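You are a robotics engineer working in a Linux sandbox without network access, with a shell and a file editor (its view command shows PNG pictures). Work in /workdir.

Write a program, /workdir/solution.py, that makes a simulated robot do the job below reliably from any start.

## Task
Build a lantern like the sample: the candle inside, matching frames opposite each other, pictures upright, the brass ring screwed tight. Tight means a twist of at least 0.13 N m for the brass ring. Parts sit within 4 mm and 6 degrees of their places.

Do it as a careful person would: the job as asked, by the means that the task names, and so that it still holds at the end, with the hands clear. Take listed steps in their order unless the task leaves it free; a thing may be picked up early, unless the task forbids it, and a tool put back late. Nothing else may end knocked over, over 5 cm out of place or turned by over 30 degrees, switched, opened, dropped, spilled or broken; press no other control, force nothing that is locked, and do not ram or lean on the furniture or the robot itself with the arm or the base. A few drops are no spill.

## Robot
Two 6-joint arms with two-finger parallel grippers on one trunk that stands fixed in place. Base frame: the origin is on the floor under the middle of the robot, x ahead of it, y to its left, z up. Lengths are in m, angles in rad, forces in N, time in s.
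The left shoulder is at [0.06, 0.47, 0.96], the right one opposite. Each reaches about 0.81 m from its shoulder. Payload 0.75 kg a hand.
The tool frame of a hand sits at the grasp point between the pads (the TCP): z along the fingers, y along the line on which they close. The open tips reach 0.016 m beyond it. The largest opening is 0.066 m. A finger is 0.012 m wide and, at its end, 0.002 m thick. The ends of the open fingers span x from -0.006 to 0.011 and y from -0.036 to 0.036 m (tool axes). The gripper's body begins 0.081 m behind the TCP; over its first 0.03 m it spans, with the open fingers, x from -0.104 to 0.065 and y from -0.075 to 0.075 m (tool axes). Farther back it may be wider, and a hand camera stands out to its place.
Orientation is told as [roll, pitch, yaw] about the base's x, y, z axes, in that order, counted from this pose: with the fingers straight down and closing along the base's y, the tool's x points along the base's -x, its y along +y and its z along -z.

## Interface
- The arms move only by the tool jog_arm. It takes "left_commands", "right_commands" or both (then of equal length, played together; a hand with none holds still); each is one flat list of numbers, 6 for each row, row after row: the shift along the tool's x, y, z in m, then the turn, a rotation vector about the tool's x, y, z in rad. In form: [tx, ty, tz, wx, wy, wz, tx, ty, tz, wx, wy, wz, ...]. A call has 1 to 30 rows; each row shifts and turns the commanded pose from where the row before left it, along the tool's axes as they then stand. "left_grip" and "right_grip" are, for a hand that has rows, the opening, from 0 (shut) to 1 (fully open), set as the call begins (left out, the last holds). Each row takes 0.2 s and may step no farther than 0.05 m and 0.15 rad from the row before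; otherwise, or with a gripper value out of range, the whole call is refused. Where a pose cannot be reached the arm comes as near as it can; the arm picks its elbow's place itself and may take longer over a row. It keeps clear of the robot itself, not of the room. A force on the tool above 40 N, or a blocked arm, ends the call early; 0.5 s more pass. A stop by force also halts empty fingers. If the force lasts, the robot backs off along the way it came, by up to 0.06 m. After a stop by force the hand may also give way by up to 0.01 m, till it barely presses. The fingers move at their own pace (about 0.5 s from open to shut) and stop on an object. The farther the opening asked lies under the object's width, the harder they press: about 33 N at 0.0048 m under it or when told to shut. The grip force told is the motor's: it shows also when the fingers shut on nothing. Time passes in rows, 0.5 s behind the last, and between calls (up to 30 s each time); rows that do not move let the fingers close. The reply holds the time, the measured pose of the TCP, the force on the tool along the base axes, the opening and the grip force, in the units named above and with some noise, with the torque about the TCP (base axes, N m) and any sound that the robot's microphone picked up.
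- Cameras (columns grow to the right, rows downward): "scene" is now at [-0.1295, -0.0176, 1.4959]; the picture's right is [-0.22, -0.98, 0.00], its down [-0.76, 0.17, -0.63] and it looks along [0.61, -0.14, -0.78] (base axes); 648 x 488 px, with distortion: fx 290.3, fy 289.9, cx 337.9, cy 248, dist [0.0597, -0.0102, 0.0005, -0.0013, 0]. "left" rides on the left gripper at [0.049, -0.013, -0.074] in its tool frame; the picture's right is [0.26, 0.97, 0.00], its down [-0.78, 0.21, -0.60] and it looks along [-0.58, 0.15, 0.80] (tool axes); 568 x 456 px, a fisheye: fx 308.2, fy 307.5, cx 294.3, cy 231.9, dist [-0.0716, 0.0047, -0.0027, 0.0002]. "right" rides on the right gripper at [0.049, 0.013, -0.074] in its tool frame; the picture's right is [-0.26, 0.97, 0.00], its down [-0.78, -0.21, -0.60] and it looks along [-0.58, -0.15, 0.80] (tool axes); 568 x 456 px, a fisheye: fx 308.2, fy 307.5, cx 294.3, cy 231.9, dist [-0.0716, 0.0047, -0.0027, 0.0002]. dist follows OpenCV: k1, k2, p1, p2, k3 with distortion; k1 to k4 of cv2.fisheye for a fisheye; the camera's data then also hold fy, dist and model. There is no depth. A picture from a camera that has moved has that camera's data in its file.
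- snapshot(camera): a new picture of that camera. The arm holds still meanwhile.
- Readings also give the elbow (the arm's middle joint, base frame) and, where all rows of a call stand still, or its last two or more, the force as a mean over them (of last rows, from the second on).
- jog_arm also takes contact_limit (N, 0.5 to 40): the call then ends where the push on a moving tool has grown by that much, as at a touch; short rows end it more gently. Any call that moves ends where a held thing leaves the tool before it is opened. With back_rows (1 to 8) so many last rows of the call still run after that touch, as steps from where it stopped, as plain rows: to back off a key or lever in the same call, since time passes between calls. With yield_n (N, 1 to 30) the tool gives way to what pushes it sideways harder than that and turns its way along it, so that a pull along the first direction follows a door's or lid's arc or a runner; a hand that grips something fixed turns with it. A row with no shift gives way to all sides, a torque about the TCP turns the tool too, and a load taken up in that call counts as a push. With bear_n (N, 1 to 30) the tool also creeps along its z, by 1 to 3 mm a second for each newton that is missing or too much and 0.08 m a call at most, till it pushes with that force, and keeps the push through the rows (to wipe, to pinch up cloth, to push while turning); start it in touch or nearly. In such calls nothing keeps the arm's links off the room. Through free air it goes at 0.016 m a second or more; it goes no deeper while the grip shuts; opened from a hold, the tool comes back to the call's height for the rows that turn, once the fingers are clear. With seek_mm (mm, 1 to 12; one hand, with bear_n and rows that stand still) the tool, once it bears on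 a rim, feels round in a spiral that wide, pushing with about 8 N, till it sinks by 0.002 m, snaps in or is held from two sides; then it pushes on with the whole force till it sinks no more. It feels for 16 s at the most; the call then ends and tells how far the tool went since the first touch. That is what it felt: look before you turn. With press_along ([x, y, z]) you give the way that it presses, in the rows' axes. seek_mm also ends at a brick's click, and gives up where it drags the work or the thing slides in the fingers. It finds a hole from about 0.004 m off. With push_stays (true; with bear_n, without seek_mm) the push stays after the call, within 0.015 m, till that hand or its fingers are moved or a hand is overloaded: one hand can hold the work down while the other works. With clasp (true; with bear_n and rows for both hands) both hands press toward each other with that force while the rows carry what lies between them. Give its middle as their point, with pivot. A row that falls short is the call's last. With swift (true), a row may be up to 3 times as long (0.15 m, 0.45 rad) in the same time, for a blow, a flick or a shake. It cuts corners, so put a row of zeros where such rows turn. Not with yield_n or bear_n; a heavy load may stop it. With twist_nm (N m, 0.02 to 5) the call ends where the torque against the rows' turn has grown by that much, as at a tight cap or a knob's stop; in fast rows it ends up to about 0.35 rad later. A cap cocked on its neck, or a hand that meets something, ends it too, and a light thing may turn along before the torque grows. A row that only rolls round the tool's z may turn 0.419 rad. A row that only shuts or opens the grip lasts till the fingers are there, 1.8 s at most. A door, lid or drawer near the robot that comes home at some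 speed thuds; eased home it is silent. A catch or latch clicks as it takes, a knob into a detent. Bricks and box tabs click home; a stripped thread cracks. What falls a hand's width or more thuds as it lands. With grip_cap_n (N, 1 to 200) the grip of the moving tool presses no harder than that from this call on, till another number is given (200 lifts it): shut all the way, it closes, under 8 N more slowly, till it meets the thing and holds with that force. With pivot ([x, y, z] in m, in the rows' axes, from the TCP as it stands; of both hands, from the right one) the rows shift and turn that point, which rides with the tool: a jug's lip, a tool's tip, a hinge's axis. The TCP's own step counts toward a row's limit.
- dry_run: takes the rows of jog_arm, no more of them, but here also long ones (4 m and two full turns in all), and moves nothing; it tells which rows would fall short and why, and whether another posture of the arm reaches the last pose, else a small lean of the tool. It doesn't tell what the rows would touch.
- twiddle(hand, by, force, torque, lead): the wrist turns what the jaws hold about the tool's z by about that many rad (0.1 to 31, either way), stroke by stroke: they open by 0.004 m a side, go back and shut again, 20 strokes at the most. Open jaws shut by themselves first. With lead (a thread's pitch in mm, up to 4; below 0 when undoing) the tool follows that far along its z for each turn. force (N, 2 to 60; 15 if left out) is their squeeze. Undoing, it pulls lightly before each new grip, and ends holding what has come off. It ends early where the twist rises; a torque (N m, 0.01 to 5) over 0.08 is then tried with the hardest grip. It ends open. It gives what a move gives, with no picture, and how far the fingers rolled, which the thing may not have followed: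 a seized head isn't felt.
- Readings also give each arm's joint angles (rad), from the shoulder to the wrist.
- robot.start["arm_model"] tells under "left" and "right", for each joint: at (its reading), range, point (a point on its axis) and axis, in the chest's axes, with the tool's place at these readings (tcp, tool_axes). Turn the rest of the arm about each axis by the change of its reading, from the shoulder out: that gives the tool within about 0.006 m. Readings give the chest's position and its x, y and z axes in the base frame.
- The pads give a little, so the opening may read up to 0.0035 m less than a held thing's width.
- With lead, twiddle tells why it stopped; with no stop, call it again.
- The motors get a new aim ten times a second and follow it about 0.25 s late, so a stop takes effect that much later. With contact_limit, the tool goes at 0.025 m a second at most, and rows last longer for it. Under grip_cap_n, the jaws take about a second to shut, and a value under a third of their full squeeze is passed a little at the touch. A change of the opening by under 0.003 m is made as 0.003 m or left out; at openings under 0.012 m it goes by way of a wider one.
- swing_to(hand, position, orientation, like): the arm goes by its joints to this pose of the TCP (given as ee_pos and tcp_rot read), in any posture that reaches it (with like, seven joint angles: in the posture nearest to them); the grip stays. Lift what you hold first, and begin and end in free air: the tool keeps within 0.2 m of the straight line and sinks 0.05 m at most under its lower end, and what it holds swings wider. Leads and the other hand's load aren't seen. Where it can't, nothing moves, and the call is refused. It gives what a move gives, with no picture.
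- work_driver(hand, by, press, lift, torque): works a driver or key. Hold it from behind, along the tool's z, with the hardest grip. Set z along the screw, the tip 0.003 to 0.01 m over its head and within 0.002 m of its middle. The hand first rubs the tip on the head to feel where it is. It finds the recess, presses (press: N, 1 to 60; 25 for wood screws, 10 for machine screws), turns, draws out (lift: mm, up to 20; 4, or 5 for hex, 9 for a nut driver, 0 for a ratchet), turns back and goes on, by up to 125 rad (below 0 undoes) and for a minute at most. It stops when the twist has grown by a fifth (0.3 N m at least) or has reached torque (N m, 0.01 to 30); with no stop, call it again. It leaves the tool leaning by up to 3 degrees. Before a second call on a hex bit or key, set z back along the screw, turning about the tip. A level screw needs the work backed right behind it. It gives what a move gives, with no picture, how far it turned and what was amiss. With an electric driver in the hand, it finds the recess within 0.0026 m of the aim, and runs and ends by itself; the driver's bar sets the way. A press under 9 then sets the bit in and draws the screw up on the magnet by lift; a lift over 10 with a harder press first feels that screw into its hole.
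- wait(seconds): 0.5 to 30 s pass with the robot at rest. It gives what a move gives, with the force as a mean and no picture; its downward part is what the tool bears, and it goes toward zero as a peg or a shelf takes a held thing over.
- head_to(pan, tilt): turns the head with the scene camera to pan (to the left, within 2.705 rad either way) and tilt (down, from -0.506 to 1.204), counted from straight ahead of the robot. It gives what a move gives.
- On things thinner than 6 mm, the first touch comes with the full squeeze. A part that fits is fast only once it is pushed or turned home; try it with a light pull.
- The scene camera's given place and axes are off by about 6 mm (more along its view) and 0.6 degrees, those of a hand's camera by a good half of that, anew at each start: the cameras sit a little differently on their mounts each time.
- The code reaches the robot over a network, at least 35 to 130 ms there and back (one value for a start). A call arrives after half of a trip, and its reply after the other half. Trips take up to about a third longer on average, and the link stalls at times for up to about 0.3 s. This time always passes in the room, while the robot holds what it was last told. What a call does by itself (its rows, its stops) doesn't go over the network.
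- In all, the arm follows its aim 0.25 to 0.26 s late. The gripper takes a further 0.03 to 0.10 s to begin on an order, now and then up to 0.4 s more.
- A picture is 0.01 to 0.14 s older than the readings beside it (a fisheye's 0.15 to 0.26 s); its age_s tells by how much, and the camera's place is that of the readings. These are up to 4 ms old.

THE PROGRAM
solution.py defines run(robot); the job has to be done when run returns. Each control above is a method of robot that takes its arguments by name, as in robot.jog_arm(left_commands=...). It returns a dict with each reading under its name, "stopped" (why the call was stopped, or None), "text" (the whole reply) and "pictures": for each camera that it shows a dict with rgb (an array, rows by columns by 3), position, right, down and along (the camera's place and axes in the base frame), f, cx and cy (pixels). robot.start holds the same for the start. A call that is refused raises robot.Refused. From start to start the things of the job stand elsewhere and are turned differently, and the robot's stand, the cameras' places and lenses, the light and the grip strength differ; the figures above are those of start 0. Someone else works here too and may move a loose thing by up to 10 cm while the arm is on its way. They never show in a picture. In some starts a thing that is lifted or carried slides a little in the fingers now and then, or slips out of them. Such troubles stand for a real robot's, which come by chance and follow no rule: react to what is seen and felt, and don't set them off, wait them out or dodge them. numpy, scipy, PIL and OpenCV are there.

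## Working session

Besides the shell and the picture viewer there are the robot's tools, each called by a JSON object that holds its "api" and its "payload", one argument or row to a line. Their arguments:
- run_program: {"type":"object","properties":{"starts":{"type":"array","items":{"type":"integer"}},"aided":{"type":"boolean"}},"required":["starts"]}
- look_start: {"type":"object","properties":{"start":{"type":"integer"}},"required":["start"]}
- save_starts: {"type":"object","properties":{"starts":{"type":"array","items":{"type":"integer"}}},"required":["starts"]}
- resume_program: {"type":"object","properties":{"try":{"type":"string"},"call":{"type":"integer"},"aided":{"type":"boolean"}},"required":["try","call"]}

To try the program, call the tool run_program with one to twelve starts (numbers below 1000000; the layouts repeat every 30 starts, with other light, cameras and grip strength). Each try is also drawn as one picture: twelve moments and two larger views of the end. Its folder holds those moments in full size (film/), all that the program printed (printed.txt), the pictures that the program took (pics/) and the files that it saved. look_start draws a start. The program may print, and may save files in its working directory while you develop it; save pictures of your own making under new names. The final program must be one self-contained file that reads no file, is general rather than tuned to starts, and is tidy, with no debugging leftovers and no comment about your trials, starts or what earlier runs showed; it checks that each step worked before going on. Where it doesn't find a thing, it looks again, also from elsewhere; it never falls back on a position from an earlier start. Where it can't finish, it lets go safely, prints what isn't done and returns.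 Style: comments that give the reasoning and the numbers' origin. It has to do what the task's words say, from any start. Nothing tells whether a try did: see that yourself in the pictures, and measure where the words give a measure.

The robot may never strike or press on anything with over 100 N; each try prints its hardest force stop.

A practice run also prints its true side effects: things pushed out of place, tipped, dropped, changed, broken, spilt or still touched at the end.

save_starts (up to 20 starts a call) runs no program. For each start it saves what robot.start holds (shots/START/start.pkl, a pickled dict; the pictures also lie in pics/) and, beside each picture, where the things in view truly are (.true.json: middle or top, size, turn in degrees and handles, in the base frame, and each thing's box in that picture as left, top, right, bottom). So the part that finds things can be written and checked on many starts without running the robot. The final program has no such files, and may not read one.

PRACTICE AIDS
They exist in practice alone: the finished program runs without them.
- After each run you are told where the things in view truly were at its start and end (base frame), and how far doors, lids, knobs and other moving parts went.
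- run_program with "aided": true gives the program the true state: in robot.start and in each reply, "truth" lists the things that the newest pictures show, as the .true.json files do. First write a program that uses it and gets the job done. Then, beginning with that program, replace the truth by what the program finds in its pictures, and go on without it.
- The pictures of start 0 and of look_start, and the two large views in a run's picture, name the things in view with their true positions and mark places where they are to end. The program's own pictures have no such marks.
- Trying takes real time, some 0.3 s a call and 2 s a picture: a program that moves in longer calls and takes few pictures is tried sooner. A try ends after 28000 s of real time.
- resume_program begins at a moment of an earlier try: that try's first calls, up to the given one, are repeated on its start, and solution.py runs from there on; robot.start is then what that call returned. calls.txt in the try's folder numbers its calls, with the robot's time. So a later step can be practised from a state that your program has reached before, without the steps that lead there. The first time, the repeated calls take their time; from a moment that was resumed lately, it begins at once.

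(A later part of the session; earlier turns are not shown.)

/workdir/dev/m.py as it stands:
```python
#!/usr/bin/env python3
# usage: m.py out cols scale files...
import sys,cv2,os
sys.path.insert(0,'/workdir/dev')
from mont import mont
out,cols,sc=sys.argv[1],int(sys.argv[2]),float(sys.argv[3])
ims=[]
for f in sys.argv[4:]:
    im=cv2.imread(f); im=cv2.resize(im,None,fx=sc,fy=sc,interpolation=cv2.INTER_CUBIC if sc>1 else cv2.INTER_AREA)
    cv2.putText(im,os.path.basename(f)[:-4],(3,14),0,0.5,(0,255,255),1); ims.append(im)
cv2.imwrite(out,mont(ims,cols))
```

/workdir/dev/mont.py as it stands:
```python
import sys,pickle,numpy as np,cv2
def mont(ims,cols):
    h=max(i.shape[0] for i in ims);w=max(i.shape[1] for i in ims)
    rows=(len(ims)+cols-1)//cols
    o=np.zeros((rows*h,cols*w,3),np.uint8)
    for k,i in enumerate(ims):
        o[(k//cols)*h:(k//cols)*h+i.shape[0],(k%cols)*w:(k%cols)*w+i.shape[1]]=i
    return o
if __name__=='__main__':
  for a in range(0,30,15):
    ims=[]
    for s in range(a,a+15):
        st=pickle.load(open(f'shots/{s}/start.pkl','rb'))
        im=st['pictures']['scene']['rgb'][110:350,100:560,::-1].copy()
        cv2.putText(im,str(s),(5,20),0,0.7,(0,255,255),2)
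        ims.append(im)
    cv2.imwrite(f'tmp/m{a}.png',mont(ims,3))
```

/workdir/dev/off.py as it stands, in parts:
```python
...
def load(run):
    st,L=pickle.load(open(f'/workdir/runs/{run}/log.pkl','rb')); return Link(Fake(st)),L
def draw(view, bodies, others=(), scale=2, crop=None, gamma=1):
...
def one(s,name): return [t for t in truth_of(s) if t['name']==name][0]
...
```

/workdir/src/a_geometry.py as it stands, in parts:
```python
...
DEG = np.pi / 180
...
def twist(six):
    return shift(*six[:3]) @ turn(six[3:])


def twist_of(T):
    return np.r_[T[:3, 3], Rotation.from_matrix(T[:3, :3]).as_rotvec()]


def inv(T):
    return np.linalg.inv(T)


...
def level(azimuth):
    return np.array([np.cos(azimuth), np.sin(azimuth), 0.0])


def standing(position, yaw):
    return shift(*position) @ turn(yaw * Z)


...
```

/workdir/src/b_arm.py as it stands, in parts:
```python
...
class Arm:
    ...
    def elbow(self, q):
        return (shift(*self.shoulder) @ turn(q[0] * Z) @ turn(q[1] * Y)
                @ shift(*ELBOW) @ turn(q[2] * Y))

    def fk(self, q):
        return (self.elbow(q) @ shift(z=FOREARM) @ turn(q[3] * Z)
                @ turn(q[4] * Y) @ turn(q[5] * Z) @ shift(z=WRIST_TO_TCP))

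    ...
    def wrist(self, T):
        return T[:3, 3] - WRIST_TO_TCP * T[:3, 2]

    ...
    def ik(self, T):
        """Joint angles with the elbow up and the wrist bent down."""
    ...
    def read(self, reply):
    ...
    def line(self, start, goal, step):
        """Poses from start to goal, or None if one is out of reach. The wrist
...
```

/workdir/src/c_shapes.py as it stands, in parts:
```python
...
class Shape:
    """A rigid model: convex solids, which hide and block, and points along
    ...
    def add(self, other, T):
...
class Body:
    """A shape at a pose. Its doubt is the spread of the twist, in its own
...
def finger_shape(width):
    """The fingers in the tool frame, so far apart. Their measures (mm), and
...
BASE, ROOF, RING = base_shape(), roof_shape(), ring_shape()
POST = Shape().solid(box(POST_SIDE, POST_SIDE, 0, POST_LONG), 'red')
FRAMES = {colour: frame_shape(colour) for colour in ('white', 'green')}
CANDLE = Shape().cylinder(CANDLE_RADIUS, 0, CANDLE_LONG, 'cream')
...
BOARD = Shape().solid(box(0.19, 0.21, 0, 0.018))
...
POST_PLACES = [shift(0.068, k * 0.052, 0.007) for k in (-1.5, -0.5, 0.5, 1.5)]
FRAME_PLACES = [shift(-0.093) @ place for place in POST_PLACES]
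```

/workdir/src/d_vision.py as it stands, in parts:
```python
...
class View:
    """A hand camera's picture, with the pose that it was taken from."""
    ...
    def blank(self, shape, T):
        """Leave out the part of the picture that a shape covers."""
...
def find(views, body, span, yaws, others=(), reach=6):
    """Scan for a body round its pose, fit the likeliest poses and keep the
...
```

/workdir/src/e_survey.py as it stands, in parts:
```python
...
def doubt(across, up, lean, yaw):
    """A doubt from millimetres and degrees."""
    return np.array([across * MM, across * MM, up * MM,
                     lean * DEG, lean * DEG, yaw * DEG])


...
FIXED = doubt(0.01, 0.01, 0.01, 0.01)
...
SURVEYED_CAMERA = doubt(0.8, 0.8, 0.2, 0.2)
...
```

{"api": "run_program", "payload": {
  "starts": [0,1],
  "aided": true
}}

```text
start 0: the program ran to its end; ended at 212 s after 144 calls; force stops 0; side effects: none; picture: runs/009_start0/film.png
truly, at the start (base frame, m): lantern base middle [0.422, -0.083, 0.763], turned 156.0 degrees; square post middle [0.377, 0.089, 0.815], turned -82.0 degrees; tree frame middle [0.365, 0.181, 0.814], turned -82.0 degrees; square post middle [0.429, 0.096, 0.815], turned -82.0 degrees; tree frame middle [0.416, 0.188, 0.814], turned -82.0 degrees; square post middle [0.48, 0.103, 0.815], turned -82.0 degrees; star frame middle [0.468, 0.195, 0.814], turned -82.0 degrees; square post middle [0.532, 0.11, 0.815], turned -82.0 degrees; star frame middle [0.52, 0.202, 0.814], turned -82.0 degrees; cream candle middle [0.471, -0.267, 0.786], turned -91.0 degrees; lantern roof middle [0.43, -0.392, 0.789], turned -91.0 degrees; brass ring middle [0.391, -0.266, 0.78], turned -91.0 degrees; slotted board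 middle [0.447, 0.157, 0.759], turned -82.0 degrees; masking tape scrap middle [0.593, 0.171, 0.752], turned -155.0 degrees; lantern parts tray middle [0.43, -0.352, 0.755], turned -91.0 degrees
truly, at the end (base frame, m): lantern base middle [0.422, -0.083, 0.763], turned 156.0 degrees; square post middle [0.377, 0.089, 0.815], turned -82.0 degrees; tree frame middle [0.365, 0.181, 0.814], turned -82.0 degrees; square post middle [0.429, 0.096, 0.815], turned -82.0 degrees; tree frame middle [0.416, 0.188, 0.814], turned -82.0 degrees; square post middle [0.48, 0.103, 0.815], turned -82.0 degrees; star frame middle [0.468, 0.195, 0.814], turned -82.0 degrees; square post middle [0.532, 0.11, 0.815], turned -82.0 degrees; star frame middle [0.52, 0.202, 0.814], turned -82.0 degrees; cream candle middle [0.471, -0.267, 0.786], turned -91.0 degrees; lantern roof middle [0.43, -0.392, 0.789], turned -91.0 degrees; brass ring middle [0.391, -0.266, 0.78], turned -91.0 degrees; bottom left frame tab middle [0.667, -0.128, 0.768], turned to 92.0 degrees (shut 0.0, open 100.0); slotted board middle [0.447, 0.157, 0.759], turned -82.0 degrees; lantern parts tray middle [0.43, -0.352, 0.755], turned -91.0 degrees; bottom right frame tab middle [0.698, -0.211, 0.764], turned to -0.0 degrees (shut 0.0, open 100.0)
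truly, parts that move: lower right frame tab turns from 0 (shut) to 100 (open) degrees: -0 at the start, -0 to -0 on the way, -0 at the end; bottom right frame tab turns from 0 (shut) to 100 (open) degrees: -0 at the start, -0 to -0 on the way, -0 at the end; bottom left frame tab turns from 0 (shut) to 100 (open) degrees: 92 at the start, 92 to 92 on the way, 92 at the end

start 1: the program ran to its end; ended at 217 s after 142 calls; force stops 0; side effects: none; picture: runs/009_start1/film.png
truly, at the start (base frame, m): lantern base middle [0.349, -0.062, 0.763], turned -103.0 degrees; square post middle [0.265, 0.117, 0.815], turned -84.0 degrees; tree frame middle [0.256, 0.21, 0.814], turned -84.0 degrees; square post middle [0.317, 0.123, 0.815], turned -84.0 degrees; tree frame middle [0.307, 0.215, 0.814], turned -84.0 degrees; square post middle [0.369, 0.129, 0.815], turned -84.0 degrees; star frame middle [0.359, 0.221, 0.814], turned -84.0 degrees; square post middle [0.421, 0.134, 0.815], turned -84.0 degrees; star frame middle [0.411, 0.227, 0.814], turned -84.0 degrees; cream candle middle [0.386, -0.216, 0.786], turned -180.0 degrees; lantern roof middle [0.335, -0.335, 0.789], turned -88.0 degrees; brass ring middle [0.299, -0.21, 0.764], turned -41.0 degrees; slotted board middle [0.337, 0.183, 0.759], turned -84.0 degrees; masking tape scrap middle [0.493, 0.221, 0.752], turned -155.0 degrees; masking tape strip middle [0.582, 0.363, 0.762], its own corners [[0.518, 0.391, 0.75], [0.645, 0.382, 0.751], [0.645, 0.382, 0.774], [0.518, 0.391, 0.773]], 17% lying open; lantern parts tray middle [0.333, -0.295, 0.755], turned -88.0 degrees
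truly, at the end (base frame, m): lantern base middle [0.349, -0.062, 0.763], turned -103.0 degrees; square post middle [0.265, 0.117, 0.815], turned -84.0 degrees; tree frame middle [0.256, 0.21, 0.814], turned -84.0 degrees; square post middle [0.317, 0.123, 0.815], turned -84.0 degrees; tree frame middle [0.307, 0.215, 0.814], turned -84.0 degrees; square post middle [0.369, 0.129, 0.815], turned -84.0 degrees; star frame middle [0.359, 0.221, 0.814], turned -84.0 degrees; square post middle [0.421, 0.134, 0.815], turned -84.0 degrees; star frame middle [0.411, 0.227, 0.814], turned -84.0 degrees; cream candle middle [0.386, -0.216, 0.786], turned -180.0 degrees; lantern roof middle [0.335, -0.335, 0.789], turned -88.0 degrees; brass ring middle [0.299, -0.21, 0.764], turned -41.0 degrees; bottom left frame tab middle [0.567, -0.078, 0.768], turned to 92.0 degrees (shut 0.0, open 100.0); slotted board middle [0.337, 0.183, 0.759], turned -84.0 degrees; lantern parts tray middle [0.333, -0.295, 0.755], turned -88.0 degrees; bottom right frame tab middle [0.598, -0.161, 0.764], turned to -0.0 degrees (shut 0.0, open 100.0)
truly, parts that move: bottom right frame tab turns from 0 (shut) to 100 (open) degrees: -0 at the start, -0 to -0 on the way, -0 at the end; bottom left frame tab turns from 0 (shut) to 100 (open) degrees: 92 at the start, 92 to 92 on the way, 92 at the end; lower left frame tab turns from 0 (shut) to 100 (open) degrees: 92 at the start, 92 to 92 on the way, 92 at the end
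```

```bash
cd /workdir; cat runs/009_start0/notes.txt; grep -v support runs/009_start1/notes.txt
```

```text
[4] band [2.3 5.  5.  2.  2.5 2.5]
[7] right miss [ 5.03  0.51  0.76  0.98 11.56  1.54] [ 0.13  0.22 -0.17 -2.27  2.22  2.59] 2
[9]   support 0.91 493
[14] right miss [-1.14 -0.42  0.87 -1.21  1.37 -3.03] [-1.08  1.43 -0.23 -1.5  -2.53 -1.32] 4
[16]   support 1.0 441
[21] right miss [-4.35 -0.89 -6.61  9.12 -3.79 -2.33] [-0.69 -0.37 -1.88  3.48 -1.33  1.04] 4
[23]   support 0.92 493
[28] right miss [ 5.03  0.02  9.15  9.88 20.23 -0.37] [ 1.42  0.29 -0.96  1.72  2.99 -4.3 ] 4
[30]   support 0.84 487
[35] right miss [-2.93  1.14 -2.36  4.16 -7.27 -0.89] [-1.66 -0.07 -2.42  0.14 -6.04 -0.03] 4
[37]   support 0.91 491
[42] right miss [-0.59 -0.95 -1.96  4.79 -4.11 -5.5 ] [ 0.58 -0.51 -0.13  4.71  3.03 -1.97] 4
[44]   support 0.99 410
[49] right miss [ 1.7   1.14  0.94 -8.21  5.21  8.38] [-0.74  0.76  0.97 -1.58  0.34  5.67] 4
[51]   support 0.98 428
[54] band [2.3 5.  5.  2.  2.5 2.5]
[59] left miss [ 2.64  1.33  2.1   3.1   6.25 -2.5 ] [ 0.99 -0.8   0.21 -2.62  0.71  4.35] 4
[61]   support 0.91 493
[66] left miss [ -4.72   0.45 -16.22  -2.41 -24.81  -0.01] [ 1.66 -0.51  4.09 -0.28  8.07 -1.44] 4
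[68]   support 0.91 493
[73] left miss [ 0.66  1.13 -2.75  1.86  0.05 -2.83] [ 2.01  0.22  3.21 -2.97  7.69 -0.67] 4
[75]   support 0.85 449
[78] left miss [  2.26   0.43  -0.2   -6.01   3.74 -11.46] [-0.35  0.03  0.25  4.04  3.02 -0.63] 2
[80]   support 0.95 464
[84] left miss [ 7.77 -2.19 12.68  6.98 29.88 -2.82] [-0.46  0.15  0.27  0.34 -1.19  0.01] 3
[86]   support 0.9 519
[91] left miss [  2.63   9.23 -15.15 -18.37 -12.16  -8.95] [-1.02  0.8  -0.44 -1.76 -6.68 -1.23] 4
[93]   support 0.99 395
[98] left miss [ 0.43 -0.73 -0.1   1.21 -3.96  6.73] [ 0.56  2.53  2.98 -5.5   7.34  0.8 ] 4
[100]   support 1.0 420
[101] base [3.16 4.67]
[4] band [2.3 5.  5.  2.  2.5 2.5]
[9] right miss [ 3.55 -1.23 -0.95  0.19  8.53  3.47] [ 0.84  0.12  1.71  2.04  6.37 -3.92] 4
[16] right miss [  0.05   0.38  -2.87   3.23 -10.66  -3.7 ] [ 1.13  0.94  2.28 -2.39  9.18  2.1 ] 4
[23] right miss [  3.37   1.19   8.61 -10.76  17.5    8.05] [-0.68  0.1  -1.37  4.34 -0.4  -2.89] 4
[27] right miss [ 1.39 -0.85  1.56 -0.72  6.26 -4.39] [-0.    0.29 -0.02  2.5  -0.26 -0.66] 1
[34] right miss [-2.19  0.32 -0.11  4.7   4.79  2.53] [-1.18 -0.5  -1.38  0.41 -5.81  2.64] 4
[41] right miss [  0.62  -0.12  -5.03 -12.3   -5.47  -5.56] [ 1.12 -1.72  2.02  4.75  4.53 -3.18] 4
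[46] right miss [-0.88  3.03  0.28 -6.56 -2.15  2.12] [ 0.04 -0.14  0.05 -1.38  2.95  1.76] 2
[51] band [2.3 5.  5.  2.  2.5 2.5]
[56] left miss [ 5.92 -0.17  0.73 -0.58  9.   -1.2 ] [-1.49  0.64 -0.63  0.8  -4.09  2.79] 4
[63] left miss [ 1.22  0.07  1.91 -1.8   2.    2.29] [-0.62 -0.43  2.3   1.97  1.    0.44] 4
[70] left miss [  4.82   0.64  13.13 -13.06  22.26   6.82] [ 0.45 -0.37 -1.21  1.86 -0.93 -3.34] 4
[77] left miss [ -6.51   1.89 -17.01 -25.62 -20.99   6.29] [ 0.9  -0.31  0.96  1.88  2.29 -9.57] 4
[82] left miss [ 7.06 -0.95 10.76  2.33 26.32 -6.76] [ 0.17 -0.11 -0.5   0.01  1.02  3.34] 2
[89] left miss [ -0.86   4.09 -13.4  -26.18 -16.98  -7.53] [ 0.35 -1.13  0.78  7.63 -0.54 -1.72] 4
[96] left miss [ -1.66   7.85  14.03 -27.12  15.75  -2.05] [ 0.94 -0.03 -0.92 -3.85 -0.9  -3.75] 4
[99] base [3.38 2.9 ]
```

```bash
cd /workdir; cat > tmp/t.py <<'E'
exec(open('/workdir/dev/off.py').read())
np.set_printoptions(precision=1, suppress=True, linewidth=170, formatter={'float':lambda x:f'{x:6.1f}'})
link,L=load('009_start0')
prev=None
for i,(n,k,r,st) in enumerate(L[:52]):
    s=st['right']
    if n=='jog_arm' and 'right_commands' in k and prev is not None:
        rows=len(k['right_commands'])//6
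        print(i+1,f'{rows:2d}', 'daim',(s['aim']-prev['aim'])*1e3 if rows<6 else ' '*43,'dq',(s['q']-prev['q'])*1e3 if rows<6 else ' '*43,'q-aim',(s['q']-s['aim'])*1e3)
    if n=='wait': print('     wait',' '*48,(s['q']-prev['q'])*1e3)
    prev=s
E
python3 tmp/t.py
```

```text
3  7 daim                                             dq                                             q-aim [  -0.3   -2.1   17.7    0.1   -3.8    1.6]
4  7 daim                                             dq                                             q-aim [  -2.5   26.6   -4.5   -0.0    5.2    0.6]
5 10 daim                                             dq                                             q-aim [  -0.8   -0.3   20.6    0.4    6.7    5.9]
6  4 daim [  -6.0    7.6  -14.5    5.3   -5.3   -3.0] dq [  -1.8    8.9  -17.8    3.2  -13.8   -2.0] q-aim [   3.3    1.0   17.3   -1.7   -1.8    7.0]
7  4 daim [   0.0  -10.9   12.7    0.0   13.9    0.0] dq [  -0.2    0.3    0.2    0.8   13.0    0.0] q-aim [   3.1   12.3    4.8   -0.9   -2.7    7.0]
     wait                                                  [   0.0    0.1    0.4   -0.0    0.2    0.0]
10  6 daim                                             dq                                             q-aim [  -2.1    9.2    5.8    1.8   -1.4   -3.5]
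11  4 daim [   0.8  -15.6   17.0    0.0   -6.3    3.6] dq [   0.0    4.6   15.9    0.0   -4.9    5.0] q-aim [  -2.8   29.4    4.6    1.8   -0.0   -2.1]
12  4 daim [   1.3  -12.6  -14.4   -1.3    0.0    0.0] dq [   2.8   -0.8    1.0   -4.5   -6.6    0.0] q-aim [  -1.3   41.2   20.0   -1.4   -6.6   -2.1]
13  4 daim [  -6.0  -12.2   -4.6    6.9   11.0    0.0] dq [  -2.2   -0.7  -13.4    2.7   18.0    2.0] q-aim [   2.5   52.8   11.1   -5.6    0.4   -0.1]
14  4 daim [   5.5   -8.3   12.9    0.0  -12.1   -7.6] dq [   2.7   -7.5    0.7    2.5  -10.1   -2.0] q-aim [  -0.3   53.6   -1.0   -3.1    2.4    5.6]
     wait                                                  [   0.2   -0.9    0.8    0.1   -0.8   -0.0]
17  9 daim                                             dq                                             q-aim [   5.7   41.3   -6.7  -13.1   11.6   15.3]
18  4 daim [  -3.1   18.9   11.9    6.1   -8.6   -8.1] dq [  -6.0   -2.6   20.6   19.4  -19.0  -24.0] q-aim [   2.8   19.8    2.0    0.2    1.2   -0.6]
19  4 daim [   6.4   10.5  -15.6  -12.6   11.4   15.2] dq [   1.3   -0.0   -1.6  -10.0    3.3    5.0] q-aim [  -2.4    9.3   15.9    2.9   -7.0  -10.9]
20  3 daim [   0.9   10.7   -4.5    0.0    3.7    6.7] dq [   2.1    5.6   -5.1   -6.0    4.7   12.0] q-aim [  -1.2    4.2   15.4   -3.1   -6.0   -5.6]
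21  4 daim [  -5.2    5.5   -0.5    8.0    0.0   -7.8] dq [  -0.7    2.2   -2.3    2.5    1.8    0.0] q-aim [   3.4    0.9   13.6   -8.7   -4.2    2.2]
     wait                                                  [  -0.2    0.0   -0.3   -0.0   -0.2    0.0]
24 13 daim                                             dq                                             q-aim [  -1.3   26.1   14.0    5.6   -4.8   -7.1]
25  4 daim [   0.0  -31.1    0.0   -5.6    0.0    0.0] dq [   2.4  -17.1   -1.0   -9.8    5.4    7.0] q-aim [   1.1   40.1   13.0    1.4    0.6   -0.1]
26  4 daim [  -6.7   -4.0   10.8    5.3   -9.7  -10.5] dq [  -4.0   -0.6   -0.9   -0.4   -1.1   -4.0] q-aim [   3.8   43.5    1.3   -4.3    9.3    6.4]
27  4 daim [   6.8   -3.5    2.3    0.0   -4.0    0.0] dq [  -0.2   -5.0    1.8    2.6  -12.3   -5.0] q-aim [  -3.2   41.9    0.8   -1.7    1.0    1.4]
28  4 daim [   1.4   10.9    1.5    0.0   11.8    0.0] dq [   4.5   -0.7    1.5    0.9   12.7    0.0] q-aim [  -0.0   30.3    0.9   -0.8    1.9    1.4]
     wait                                                  [   0.1   -0.1   -0.2    0.0   -0.1    0.0]
31  8 daim                                             dq                                             q-aim [   7.7   37.3   -4.3  -17.0    3.6   21.7]
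32  4 daim [  -4.7   14.9    4.1    6.3   -1.3   -8.2] dq [  -7.4   -1.5    6.3   13.9   -2.5  -19.0] q-aim [   5.0   20.9   -2.2   -9.4    2.4   10.9]
33  4 daim [   5.9    6.2  -11.1    0.0    0.0    0.0] dq [   0.8   -0.4    0.2    3.2    0.2   -9.0] q-aim [  -0.2   14.3    9.1   -6.2    2.5    1.9]
34  4 daim [   0.0    6.7   -1.4    0.0    0.0   12.5] dq [  -0.2   -0.5   -0.5    6.9    0.9   10.0] q-aim [  -0.4    7.2   10.0    0.8    3.5   -0.5]
35  4 daim [   0.0    7.3   -1.5  -11.5    0.0    0.0] dq [   0.7    0.7   -2.0   -8.8    0.7    0.0] q-aim [   0.3    0.6    9.5    3.4    4.2   -0.5]
     wait                                                  [  -0.0    0.3   -0.3   -0.0   -1.2   -0.0]
38 14 daim                                             dq                                             q-aim [   4.2    3.2    9.7   -9.3    3.1   -0.6]
39  4 daim [   5.3    4.3    0.0    8.2   -9.1    0.0] dq [  -0.2    4.7   -2.8   16.1   -8.1    2.0] q-aim [  -1.3    3.7    6.9   -1.4    4.1    1.4]
40  4 daim [   1.3  -10.8   13.1  -12.6    8.0    0.0] dq [   0.4   -0.2    4.8   -6.8   -0.1   -2.0] q-aim [  -2.3   14.3   -1.5    4.3   -3.9   -0.6]
41  4 daim [   0.6   -0.7  -11.1    0.0    2.6    0.0] dq [   2.4   -0.4    1.0   -2.7    2.7   -4.0] q-aim [  -0.5   14.6   10.7    1.7   -3.9   -4.6]
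42  4 daim [  -6.2    0.0   -2.6    6.1    0.0    3.9] dq [  -1.3    0.5   -4.6    0.2    7.1    4.0] q-aim [   4.4   15.1    8.6   -4.3    3.2   -4.5]
     wait                                                  [  -0.2   -0.2   -0.6    0.0   -0.4    0.0]
45 26 daim                                             dq                                             q-aim [  -2.9    6.0   10.4    3.1    9.3    6.5]
46  4 daim [   2.5  -11.3    0.0   -1.5   -7.1   -5.4] dq [   3.1    1.8   -2.6   -3.9  -14.0  -10.0] q-aim [  -2.3   19.0    7.7    0.8    2.3    1.9]
47  4 daim [  -5.4   -3.3   12.8    6.0   11.2    9.1] dq [  -3.0   -0.6    3.9    4.1    5.8    2.0] q-aim [   0.2   21.8   -1.2   -1.0   -3.1   -5.3]
48  4 daim [   6.4   -2.8  -10.9    0.0    0.0    0.0] dq [   5.0   -0.3   -3.1    0.8    8.3   -2.0] q-aim [  -1.1   24.3    6.5   -0.2    5.2   -7.3]
49  4 daim [  -7.5   -1.9   10.8   -6.1  -11.5    3.4] dq [  -1.6   -0.1    2.6   -2.8   -8.5   12.0] q-aim [   4.9   26.0   -1.6    3.1    8.2    1.4]
     wait                                                  [  -0.1   -0.4    1.0   -0.2   -0.9   -0.0]
52 17 daim                                             dq                                             q-aim [   2.9   23.0   22.8   -5.4  -10.5   -6.5]
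```

```bash
cd /workdir; cat > tmp/t.py <<'E'
exec(open('/workdir/dev/off.py').read())
W=300; im=np.full((2*W+0,6*W//1,3),255,np.uint8); im=np.full((3*W,4*W,3),255,np.uint8)
col=0
for run in ['009_start0','009_start1']:
  link,L=load(run)
  for arm in link.arms:
    h=arm.hand; prev=None
    for i,(n,k,r,st) in enumerate(L):
        s=st[h]
        if n=='jog_arm' and h+'_commands' in k and prev is not None:
            rows=np.reshape(k[h+'_commands'],(-1,6)); T=arm.fk(s['aim'])
            if len(rows)>=6: d=s['aim']-arm.ik(T@inv(twist(rows[-1]))@inv(twist(rows[-2])))
            else: d=s['q']-prev['q']
            q=s['q']; E=arm.elbow(q)[:3,3]-arm.shoulder; w=arm.wrist(arm.fk(q))-arm.shoulder; t=arm.fk(q)[:3,3]-arm.shoulder; u=level(q[0])
            lev=[0,(.35*E+.4*w+.25*t)@u,(.6*w+.4*t-E)@u,0,(t-w)@u]
            for row,j in enumerate((1,2,4)):
                if abs(d[j])>.004:
                    y=(q-s['aim'])[j]*1e3
                    cv2.circle(im,(int(col*W+lev[j]*500+20),int(row*W+W*.75-y*3.5)),4 if len(rows)>=6 else 2,(255,0,0) if d[j]>0 else (0,0,255),-1)
        prev=s
    for row in range(3):
        for y in (0,20,40): cv2.line(im,(col*W,int(row*W+W*.75-y*3.5)),(col*W+W-10,int(row*W+W*.75-y*3.5)),(0,0,0) if y==0 else (200,200,200))
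        for x in (0,.2,.4): cv2.line(im,(int(col*W+x*500+20),row*W),(int(col*W+x*500+20),row*W+W-10),(200,200,200))
    col+=1
cv2.imwrite('tmp/a.png',im)
E
python3 tmp/t.py && echo ok
```

```text
ok
```

View /workdir/tmp/a.png

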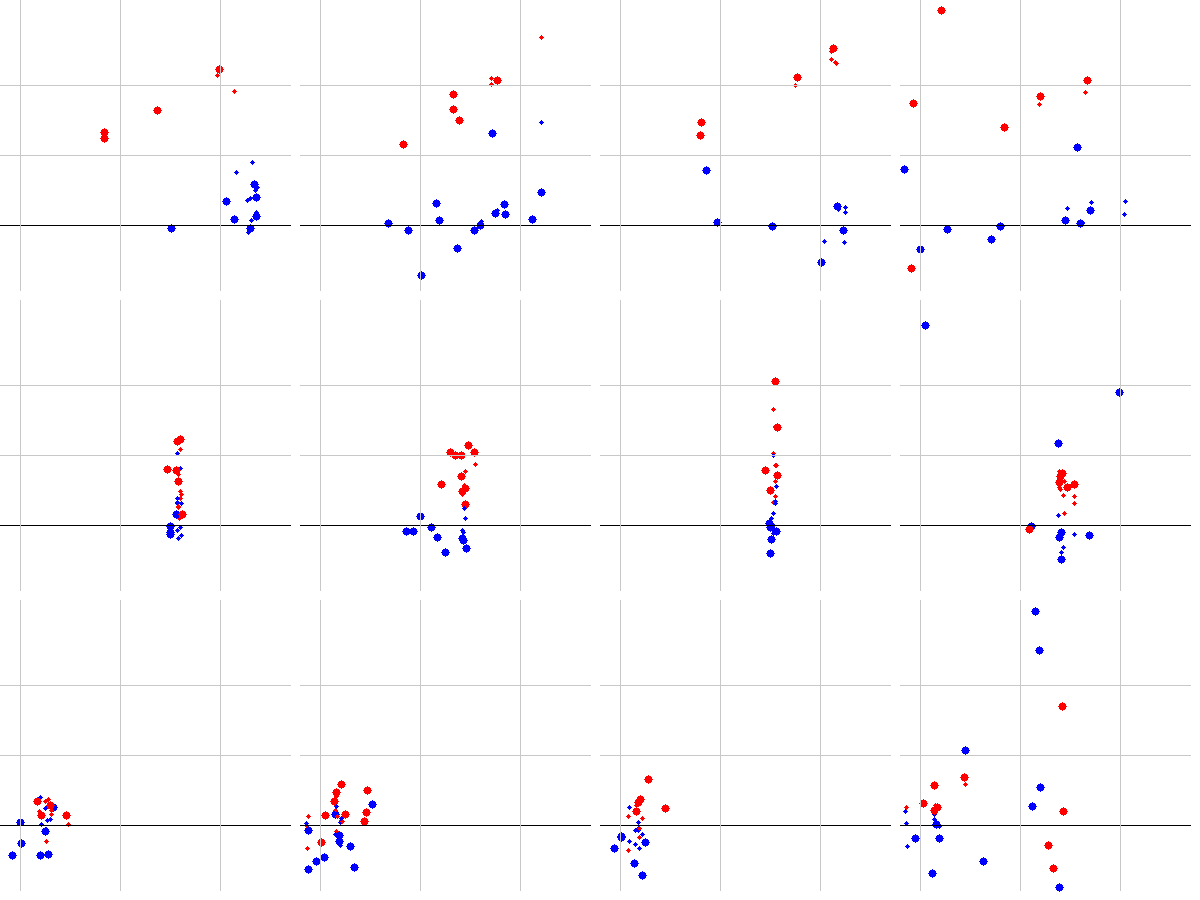

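```bash
cd /workdir; cat > tmp/t.py <<'E'
exec(open('/workdir/dev/off.py').read())
np.set_printoptions(precision=1, suppress=True, linewidth=170, formatter={'float':lambda x:f'{x:6.1f}'})
for run in ['009_start0','009_start1','008_start0','008_start2','008_start3','008_start8']:
  link,L=load(run)
  for arm in link.arms:
    h=arm.hand; prev=None; D=[[[],[]] for j in range(6)]
    for i,(n,k,r,st) in enumerate(L):
        s=st[h]
        if n=='jog_arm' and h+'_commands' in k and prev is not None:
            rows=np.reshape(k[h+'_commands'],(-1,6)); T=arm.fk(s['aim'])
            d=s['q']-prev['q']
            if len(rows)>=8: d=s['aim']-arm.ik(T@inv(twist(rows[-1]))@inv(twist(rows[-2])))
            q=s['q']; E=arm.elbow(q)[:3,3]-arm.shoulder; w=arm.wrist(arm.fk(q))-arm.shoulder; t=arm.fk(q)[:3,3]-arm.shoulder; u=level(q[0])
            lev=(.35*E+.4*w+.25*t)@u
            e=(q-s['aim'])*1e3
            if run=='009_start1' and abs(e).max()>50 and h=='right': print('   out',i+1,e,q*100)
            m=np.array([[0,-3+15*lev,0,0,0,0],[0,10+85*lev,0,0,0,0]])
            for j in range(6):
                if abs(d[j])>.004: D[j][int(d[j]<0)].append(e[j]-m[int(d[j]<0),j])
        prev=s
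    print(run,h.ljust(5),'+',np.array([np.median(x[0]) for x in D]),' -',np.array([np.median(x[1]) for x in D]))
E
python3 tmp/t.py 2>&1 | grep -v Warn
```

```text
009_start0 left  + [  -2.6    3.1   -0.5   -2.7    0.1   -1.0]  - [   3.3    0.3   12.4    3.7    4.1    2.8]
009_start0 right + [  -1.3    0.9   -2.0   -4.4   -3.0   -4.6]  - [   3.8    1.2   15.4    3.0    2.8    6.3]
009_start1 left  + [  -1.5   -1.1    0.1   -3.4   -4.2    0.2]  - [   2.6    1.4   16.9    2.5    3.3    5.6]
   out 116 [ -71.4 -323.2 -131.5   93.0  206.1 -435.2] [ 173.1  -87.0  284.6  -84.9  136.7  189.0]
   out 119 [   3.4 -150.2 -147.0  -39.8  323.1   31.5] [  35.6  -54.6  258.1   11.7   66.0  -18.2]
   out 122 [   7.9  -62.4  -98.0    8.0  187.2  -10.4] [  78.1   14.9  179.3    3.6  135.5   -6.8]
   out 125 [  11.1 -110.5  -74.9 -113.5  232.8  123.0] [  69.0    4.8  224.6   31.6   65.4  -72.3]
   out 128 [ -21.3 -181.9  -91.6  150.8  142.7 -295.9] [ 155.4  -32.6  246.8  -75.2  106.8  182.7]
   out 131 [  21.0 -121.7  -80.5 -106.3  158.9  187.2] [  22.7   10.9  214.6   80.0  114.8 -210.3]
   out 134 [   3.2  -87.0 -103.7    0.3  241.8   -2.4] [  59.9   -7.0  225.3   11.5   52.5  -14.7]
   out 137 [   4.4  -88.6  -52.0   25.2  170.2  -26.6] [  90.8   33.6  173.9    7.5   79.0   -9.6]
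   out 140 [  16.0  -48.0  -82.0   16.6  164.4   -4.0] [  91.1   57.7  130.0    8.7  126.5  -60.7]
009_start1 right + [  -1.0   -1.3   -7.2   -7.6    0.6   -3.7]  - [   5.5    2.8   10.4    2.1   11.4    6.2]
008_start0 left  + [   2.1   -2.6    2.5    2.1    2.9    0.2]  - [  -1.2  -48.1   -5.0   -0.2   -2.5   -1.2]
008_start0 right + [   0.3    2.3    2.4    3.9    1.3    3.7]  - [  -0.5  -39.4   -2.0   -0.2   -3.0   -2.5]
008_start2 left  + [  -1.5    1.3    5.5    3.0    5.4    0.1]  - [  -0.9  -50.3   -5.3   -1.7   -3.5   -3.3]
008_start2 right + [   1.9    1.6    3.3    1.2    2.8    8.1]  - [   1.1  -34.4   -2.4   -4.4   -1.0   -1.7]
008_start3 left  + [  -0.1   -2.6    8.3    3.3    7.9   -1.0]  - [  -1.3  -48.5   -0.8   -0.8   -6.1   -4.0]
008_start3 right + [   1.6    2.3    1.3    3.1    0.8    3.4]  - [  -1.4  -27.0   -1.6   -3.5   -3.5   -3.8]
008_start8 left  + [   3.4   -0.7    1.4    3.5    2.9    3.6]  - [  -1.7  -48.6   -7.9   -1.8   -4.5   -0.1]
008_start8 right + [   2.1    0.9    4.5    0.7    4.9    1.5]  - [  -0.6  -48.4   -5.4   -1.3   -3.8   -2.5]
```

```bash
cd /workdir; cat > tmp/t.py <<'E'
exec(open('/workdir/dev/off.py').read())
link,L=load('009_start1')
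for i in (112,115): 
    print([l for l in L[i][2]['text'].split('\n') if not l.startswith(('left_','chest','head'))], L[i][3]['right']['aim'], L[i][3]['right']['goal'][:3,3], len(L[i][1]['right_commands'])//6)
E
python3 tmp/t.py; ls runs/009_start0/pics | wc -l; python3 dev/m.py tmp/a.png 5 0.62 $(ls runs/009_start0/pics/*.png | tail -14)
```

```text
['time_s: 175.1', 'right_ee_pos: [0.3148, -0.4051, 0.8913]', 'right_tcp_rot: [0.007, -0.623, 1.142]', 'right_ft_force: [1.4, 1.7, 2.6]', 'right_ft_torque: [-0.19, -0.08, -0.07]', 'right_gripper_width: 0.066', 'right_finger_force: 0.1', 'right_joint angles: [-0.199, -0.197, 0.0, 2.553, 0.866, 0.843, -1.957]', 'right_elbow: [0.0601, -0.47, 1.2659]', "right joints allow a turn about the tool's z of: [4.887, -1.047]"] [-0.21 -0.19  2.55  0.87  0.86 -1.97] [ 0.32 -0.41  0.89] 10
['time_s: 180.1', 'right_ee_pos: [0.1938, -0.3765, 0.946]', 'right_tcp_rot: [-0.049, -0.831, 0.131]', 'right_ft_force: [2.3, -5.2, -2.2]', 'right_ft_torque: [0.12, -0.02, 0.16]', 'right_gripper_width: 0.066', 'right_finger_force: 0.0', 'right_joint angles: [1.731, -0.871, 0.0, 2.845, -0.848, 1.368, 1.89]', 'right_elbow: [0.091, -0.6579, 1.1989]', "right hand out of reach, approached as far as the arm can: row 15 (row 15: the arm would meet the robot's body; short by 0.005 m and 0.035 rad)", "right joints allow a turn about the tool's z of: [0.0, -1.745]"] [ 1.8  -0.55  2.98 -0.94  1.16  2.33] [ 0.19 -0.36  0.89] 18
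62
```

View /workdir/tmp/a.png

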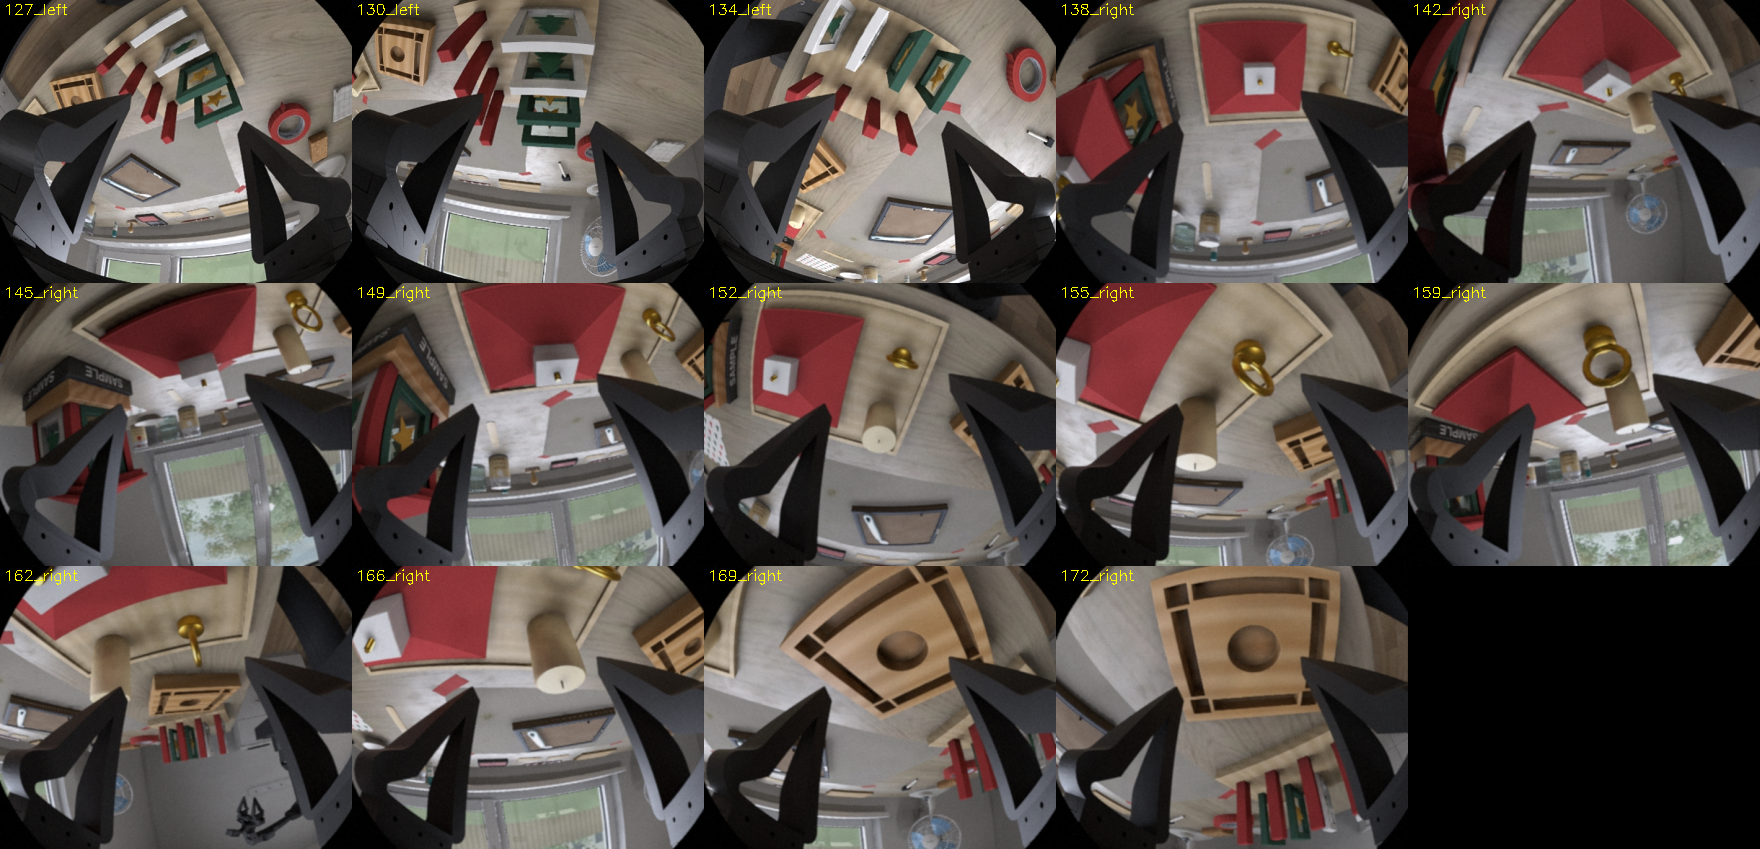

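```bash
cd /workdir; cat >> dev/off.py <<'E'
def views_of(run):
    """every picture of a run as a View, with the calibration of the run's end"""
    link,L=load(run); V=[]
    for i,(n,k,r,st) in enumerate(L):
        if n=='snapshot' and k['camera']!='scene':
            h=k['camera']; arm=link.arms[h=='right']; e=L[-1][3][h]; arm.offsets,arm.mount=e['off'],e['mount']
            T=arm.fk(st[h]['q']+arm.offsets); v=View(r['pictures'][h],T@arm.mount,SURVEYED_CAMERA); v.blank(finger_shape(st[h]['width']),T); v.tool=T; v.hand=h; v.call=i+1; v.q=st[h]['q']; v.T0=v.T.copy(); v.st=st; V.append(v)
    return link,L,V
def TT(t,z): return standing([*t['centre'][:2],z],t['yaw']*DEG)
E
cat > tmp/t.py <<'E'
exec(open('/workdir/dev/off.py').read())
RACK=Shape().add(BOARD,np.eye(4))
for p in POST_PLACES: RACK.add(POST,p)
for k,p in enumerate(FRAME_PLACES): RACK.add(FRAMES['white' if k<2 else 'green'],p)
ims=[]
for s in (0,1):
  link,L,V=views_of(f'009_start{s}'); V=V[14:]
  for name,shape,z,idx,db in (('slotted board',RACK,.75,(0,1,2),doubt(10,6,2,8)),('lantern roof',ROOF,.756,(3,4,5,6,7),doubt(10,6,2,8)),('cream candle',CANDLE,.756,(7,8,9,11),doubt(10,6,.5,.1)),('brass ring',RING,.756,(7,8,9,10),doubt(10,6,.5,8)),('lantern base',BASE,.75,(12,13),doubt(10,6,2,8))):
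    if s==1 and name in('brass ring','cream candle'): continue
    T=TT(one(s,name),z)
    for i in idx:
        v=V[i]; v.doubt=FIXED; b=Body(name,shape,T,db)
        try: find([v],b,.02,np.array([-6,0,6])*DEG,reach=8)
        except Trouble as e: print(e); continue
        print(s,name,i,(b.T[:3,3]-T[:3,3])*1e3,twist_of(b.T@inv(T))[3:]/DEG,round(b.support,2),b.seen)
        if s==0 and name!='lantern base' and i!=7: ims.append(draw(v,[b],gamma=.7,scale=1.3 if name in('slotted board','lantern roof') else 3,crop=400))
cv2.imwrite('tmp/a.png',mont(ims,5))
E
python3 tmp/t.py
```

```text
0 slotted board 0 [-2.31 16.69 -2.29] [ 0.54  0.56 -0.34] 0.81 923
0 slotted board 1 [-1.01 15.46 -1.78] [ 0.09 -0.12 -0.4 ] 0.75 831
0 slotted board 2 [-0.89 15.79 -2.83] [-0.01 -0.11 -0.5 ] 0.79 889
0 lantern roof 3 [6.56 5.45 1.32] [ 0.54 -1.47  0.45] 0.64 355
0 lantern roof 4 [6.6  4.95 3.57] [-0.39  0.65  0.52] 0.6 390
0 lantern roof 5 [4.17 4.77 3.2 ] [ 1.97 -0.32  0.58] 0.46 397
0 lantern roof 6 [7.61 4.77 1.39] [ 2.16 -0.23  0.67] 0.46 334
0 lantern roof 7 [ 5.37  4.46 -0.27] [-1.39 -1.62  0.57] 0.68 381
0 cream candle 7 [4.9  4.6  3.82] [-0.11  0.18  6.  ] 0.72 106
0 cream candle 8 [ 7.14  5.81 -0.51] [-0.34  0.41 -0.  ] 0.76 64
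0 cream candle 9 [7.6  4.52 0.86] [0.07 0.09 0.  ] 0.87 108
0 cream candle 11 [5.85 6.03 0.45] [-0.25  0.56 -0.  ] 0.67 106
0 brass ring 7 [ 6.33  5.17 -7.74] [ 0.08 -0.11 -0.3 ] 0.54 86
0 brass ring 8 [ 6.25  5.75 -2.49] [ 0.11  0.24 -1.42] 0.52 113
0 brass ring 9 [ 9.07  4.06 -2.79] [-0.    0.06  7.15] 0.52 113
0 brass ring 10 [ 5.03 13.25 -7.76] [-0.11 -0.14  2.58] 0.61 106
0 lantern base 12 [3.05 4.61 0.17] [0.05 0.08 0.63] 0.89 382
0 lantern base 13 [3.28 4.57 0.25] [-0.12 -0.    0.56] 0.99 353
1 slotted board 0 [ 2.05 14.9  -1.84] [0.37 0.19 0.24] 0.79 965
1 slotted board 1 [ 1.98 13.39 -1.21] [-0.04 -0.01  0.19] 0.73 882
1 slotted board 2 [ 2.04 14.54 -2.35] [0.09 0.   0.21] 0.71 880
1 lantern roof 3 [7.17 3.36 0.21] [ 0.84 -1.6   0.16] 0.71 366
1 lantern roof 4 [7.26 2.51 3.09] [-0.14  1.14  0.29] 0.59 362
1 lantern roof 5 [7.81 2.87 1.54] [ 2.61 -0.23  0.59] 0.59 339
1 lantern roof 6 [5.95 3.22 1.51] [ 0.81 -0.94 -0.07] 0.6 342
1 lantern roof 7 [ 5.85  2.54 -0.02] [-0.68 -1.15  0.11] 0.72 400
1 lantern base 12 [ 3.13  2.75 -0.06] [-0.11  0.02  0.14] 0.99 396
1 lantern base 13 [ 2.98  2.54 -0.1 ] [-0.2   0.02  0.18] 1.0 413
```

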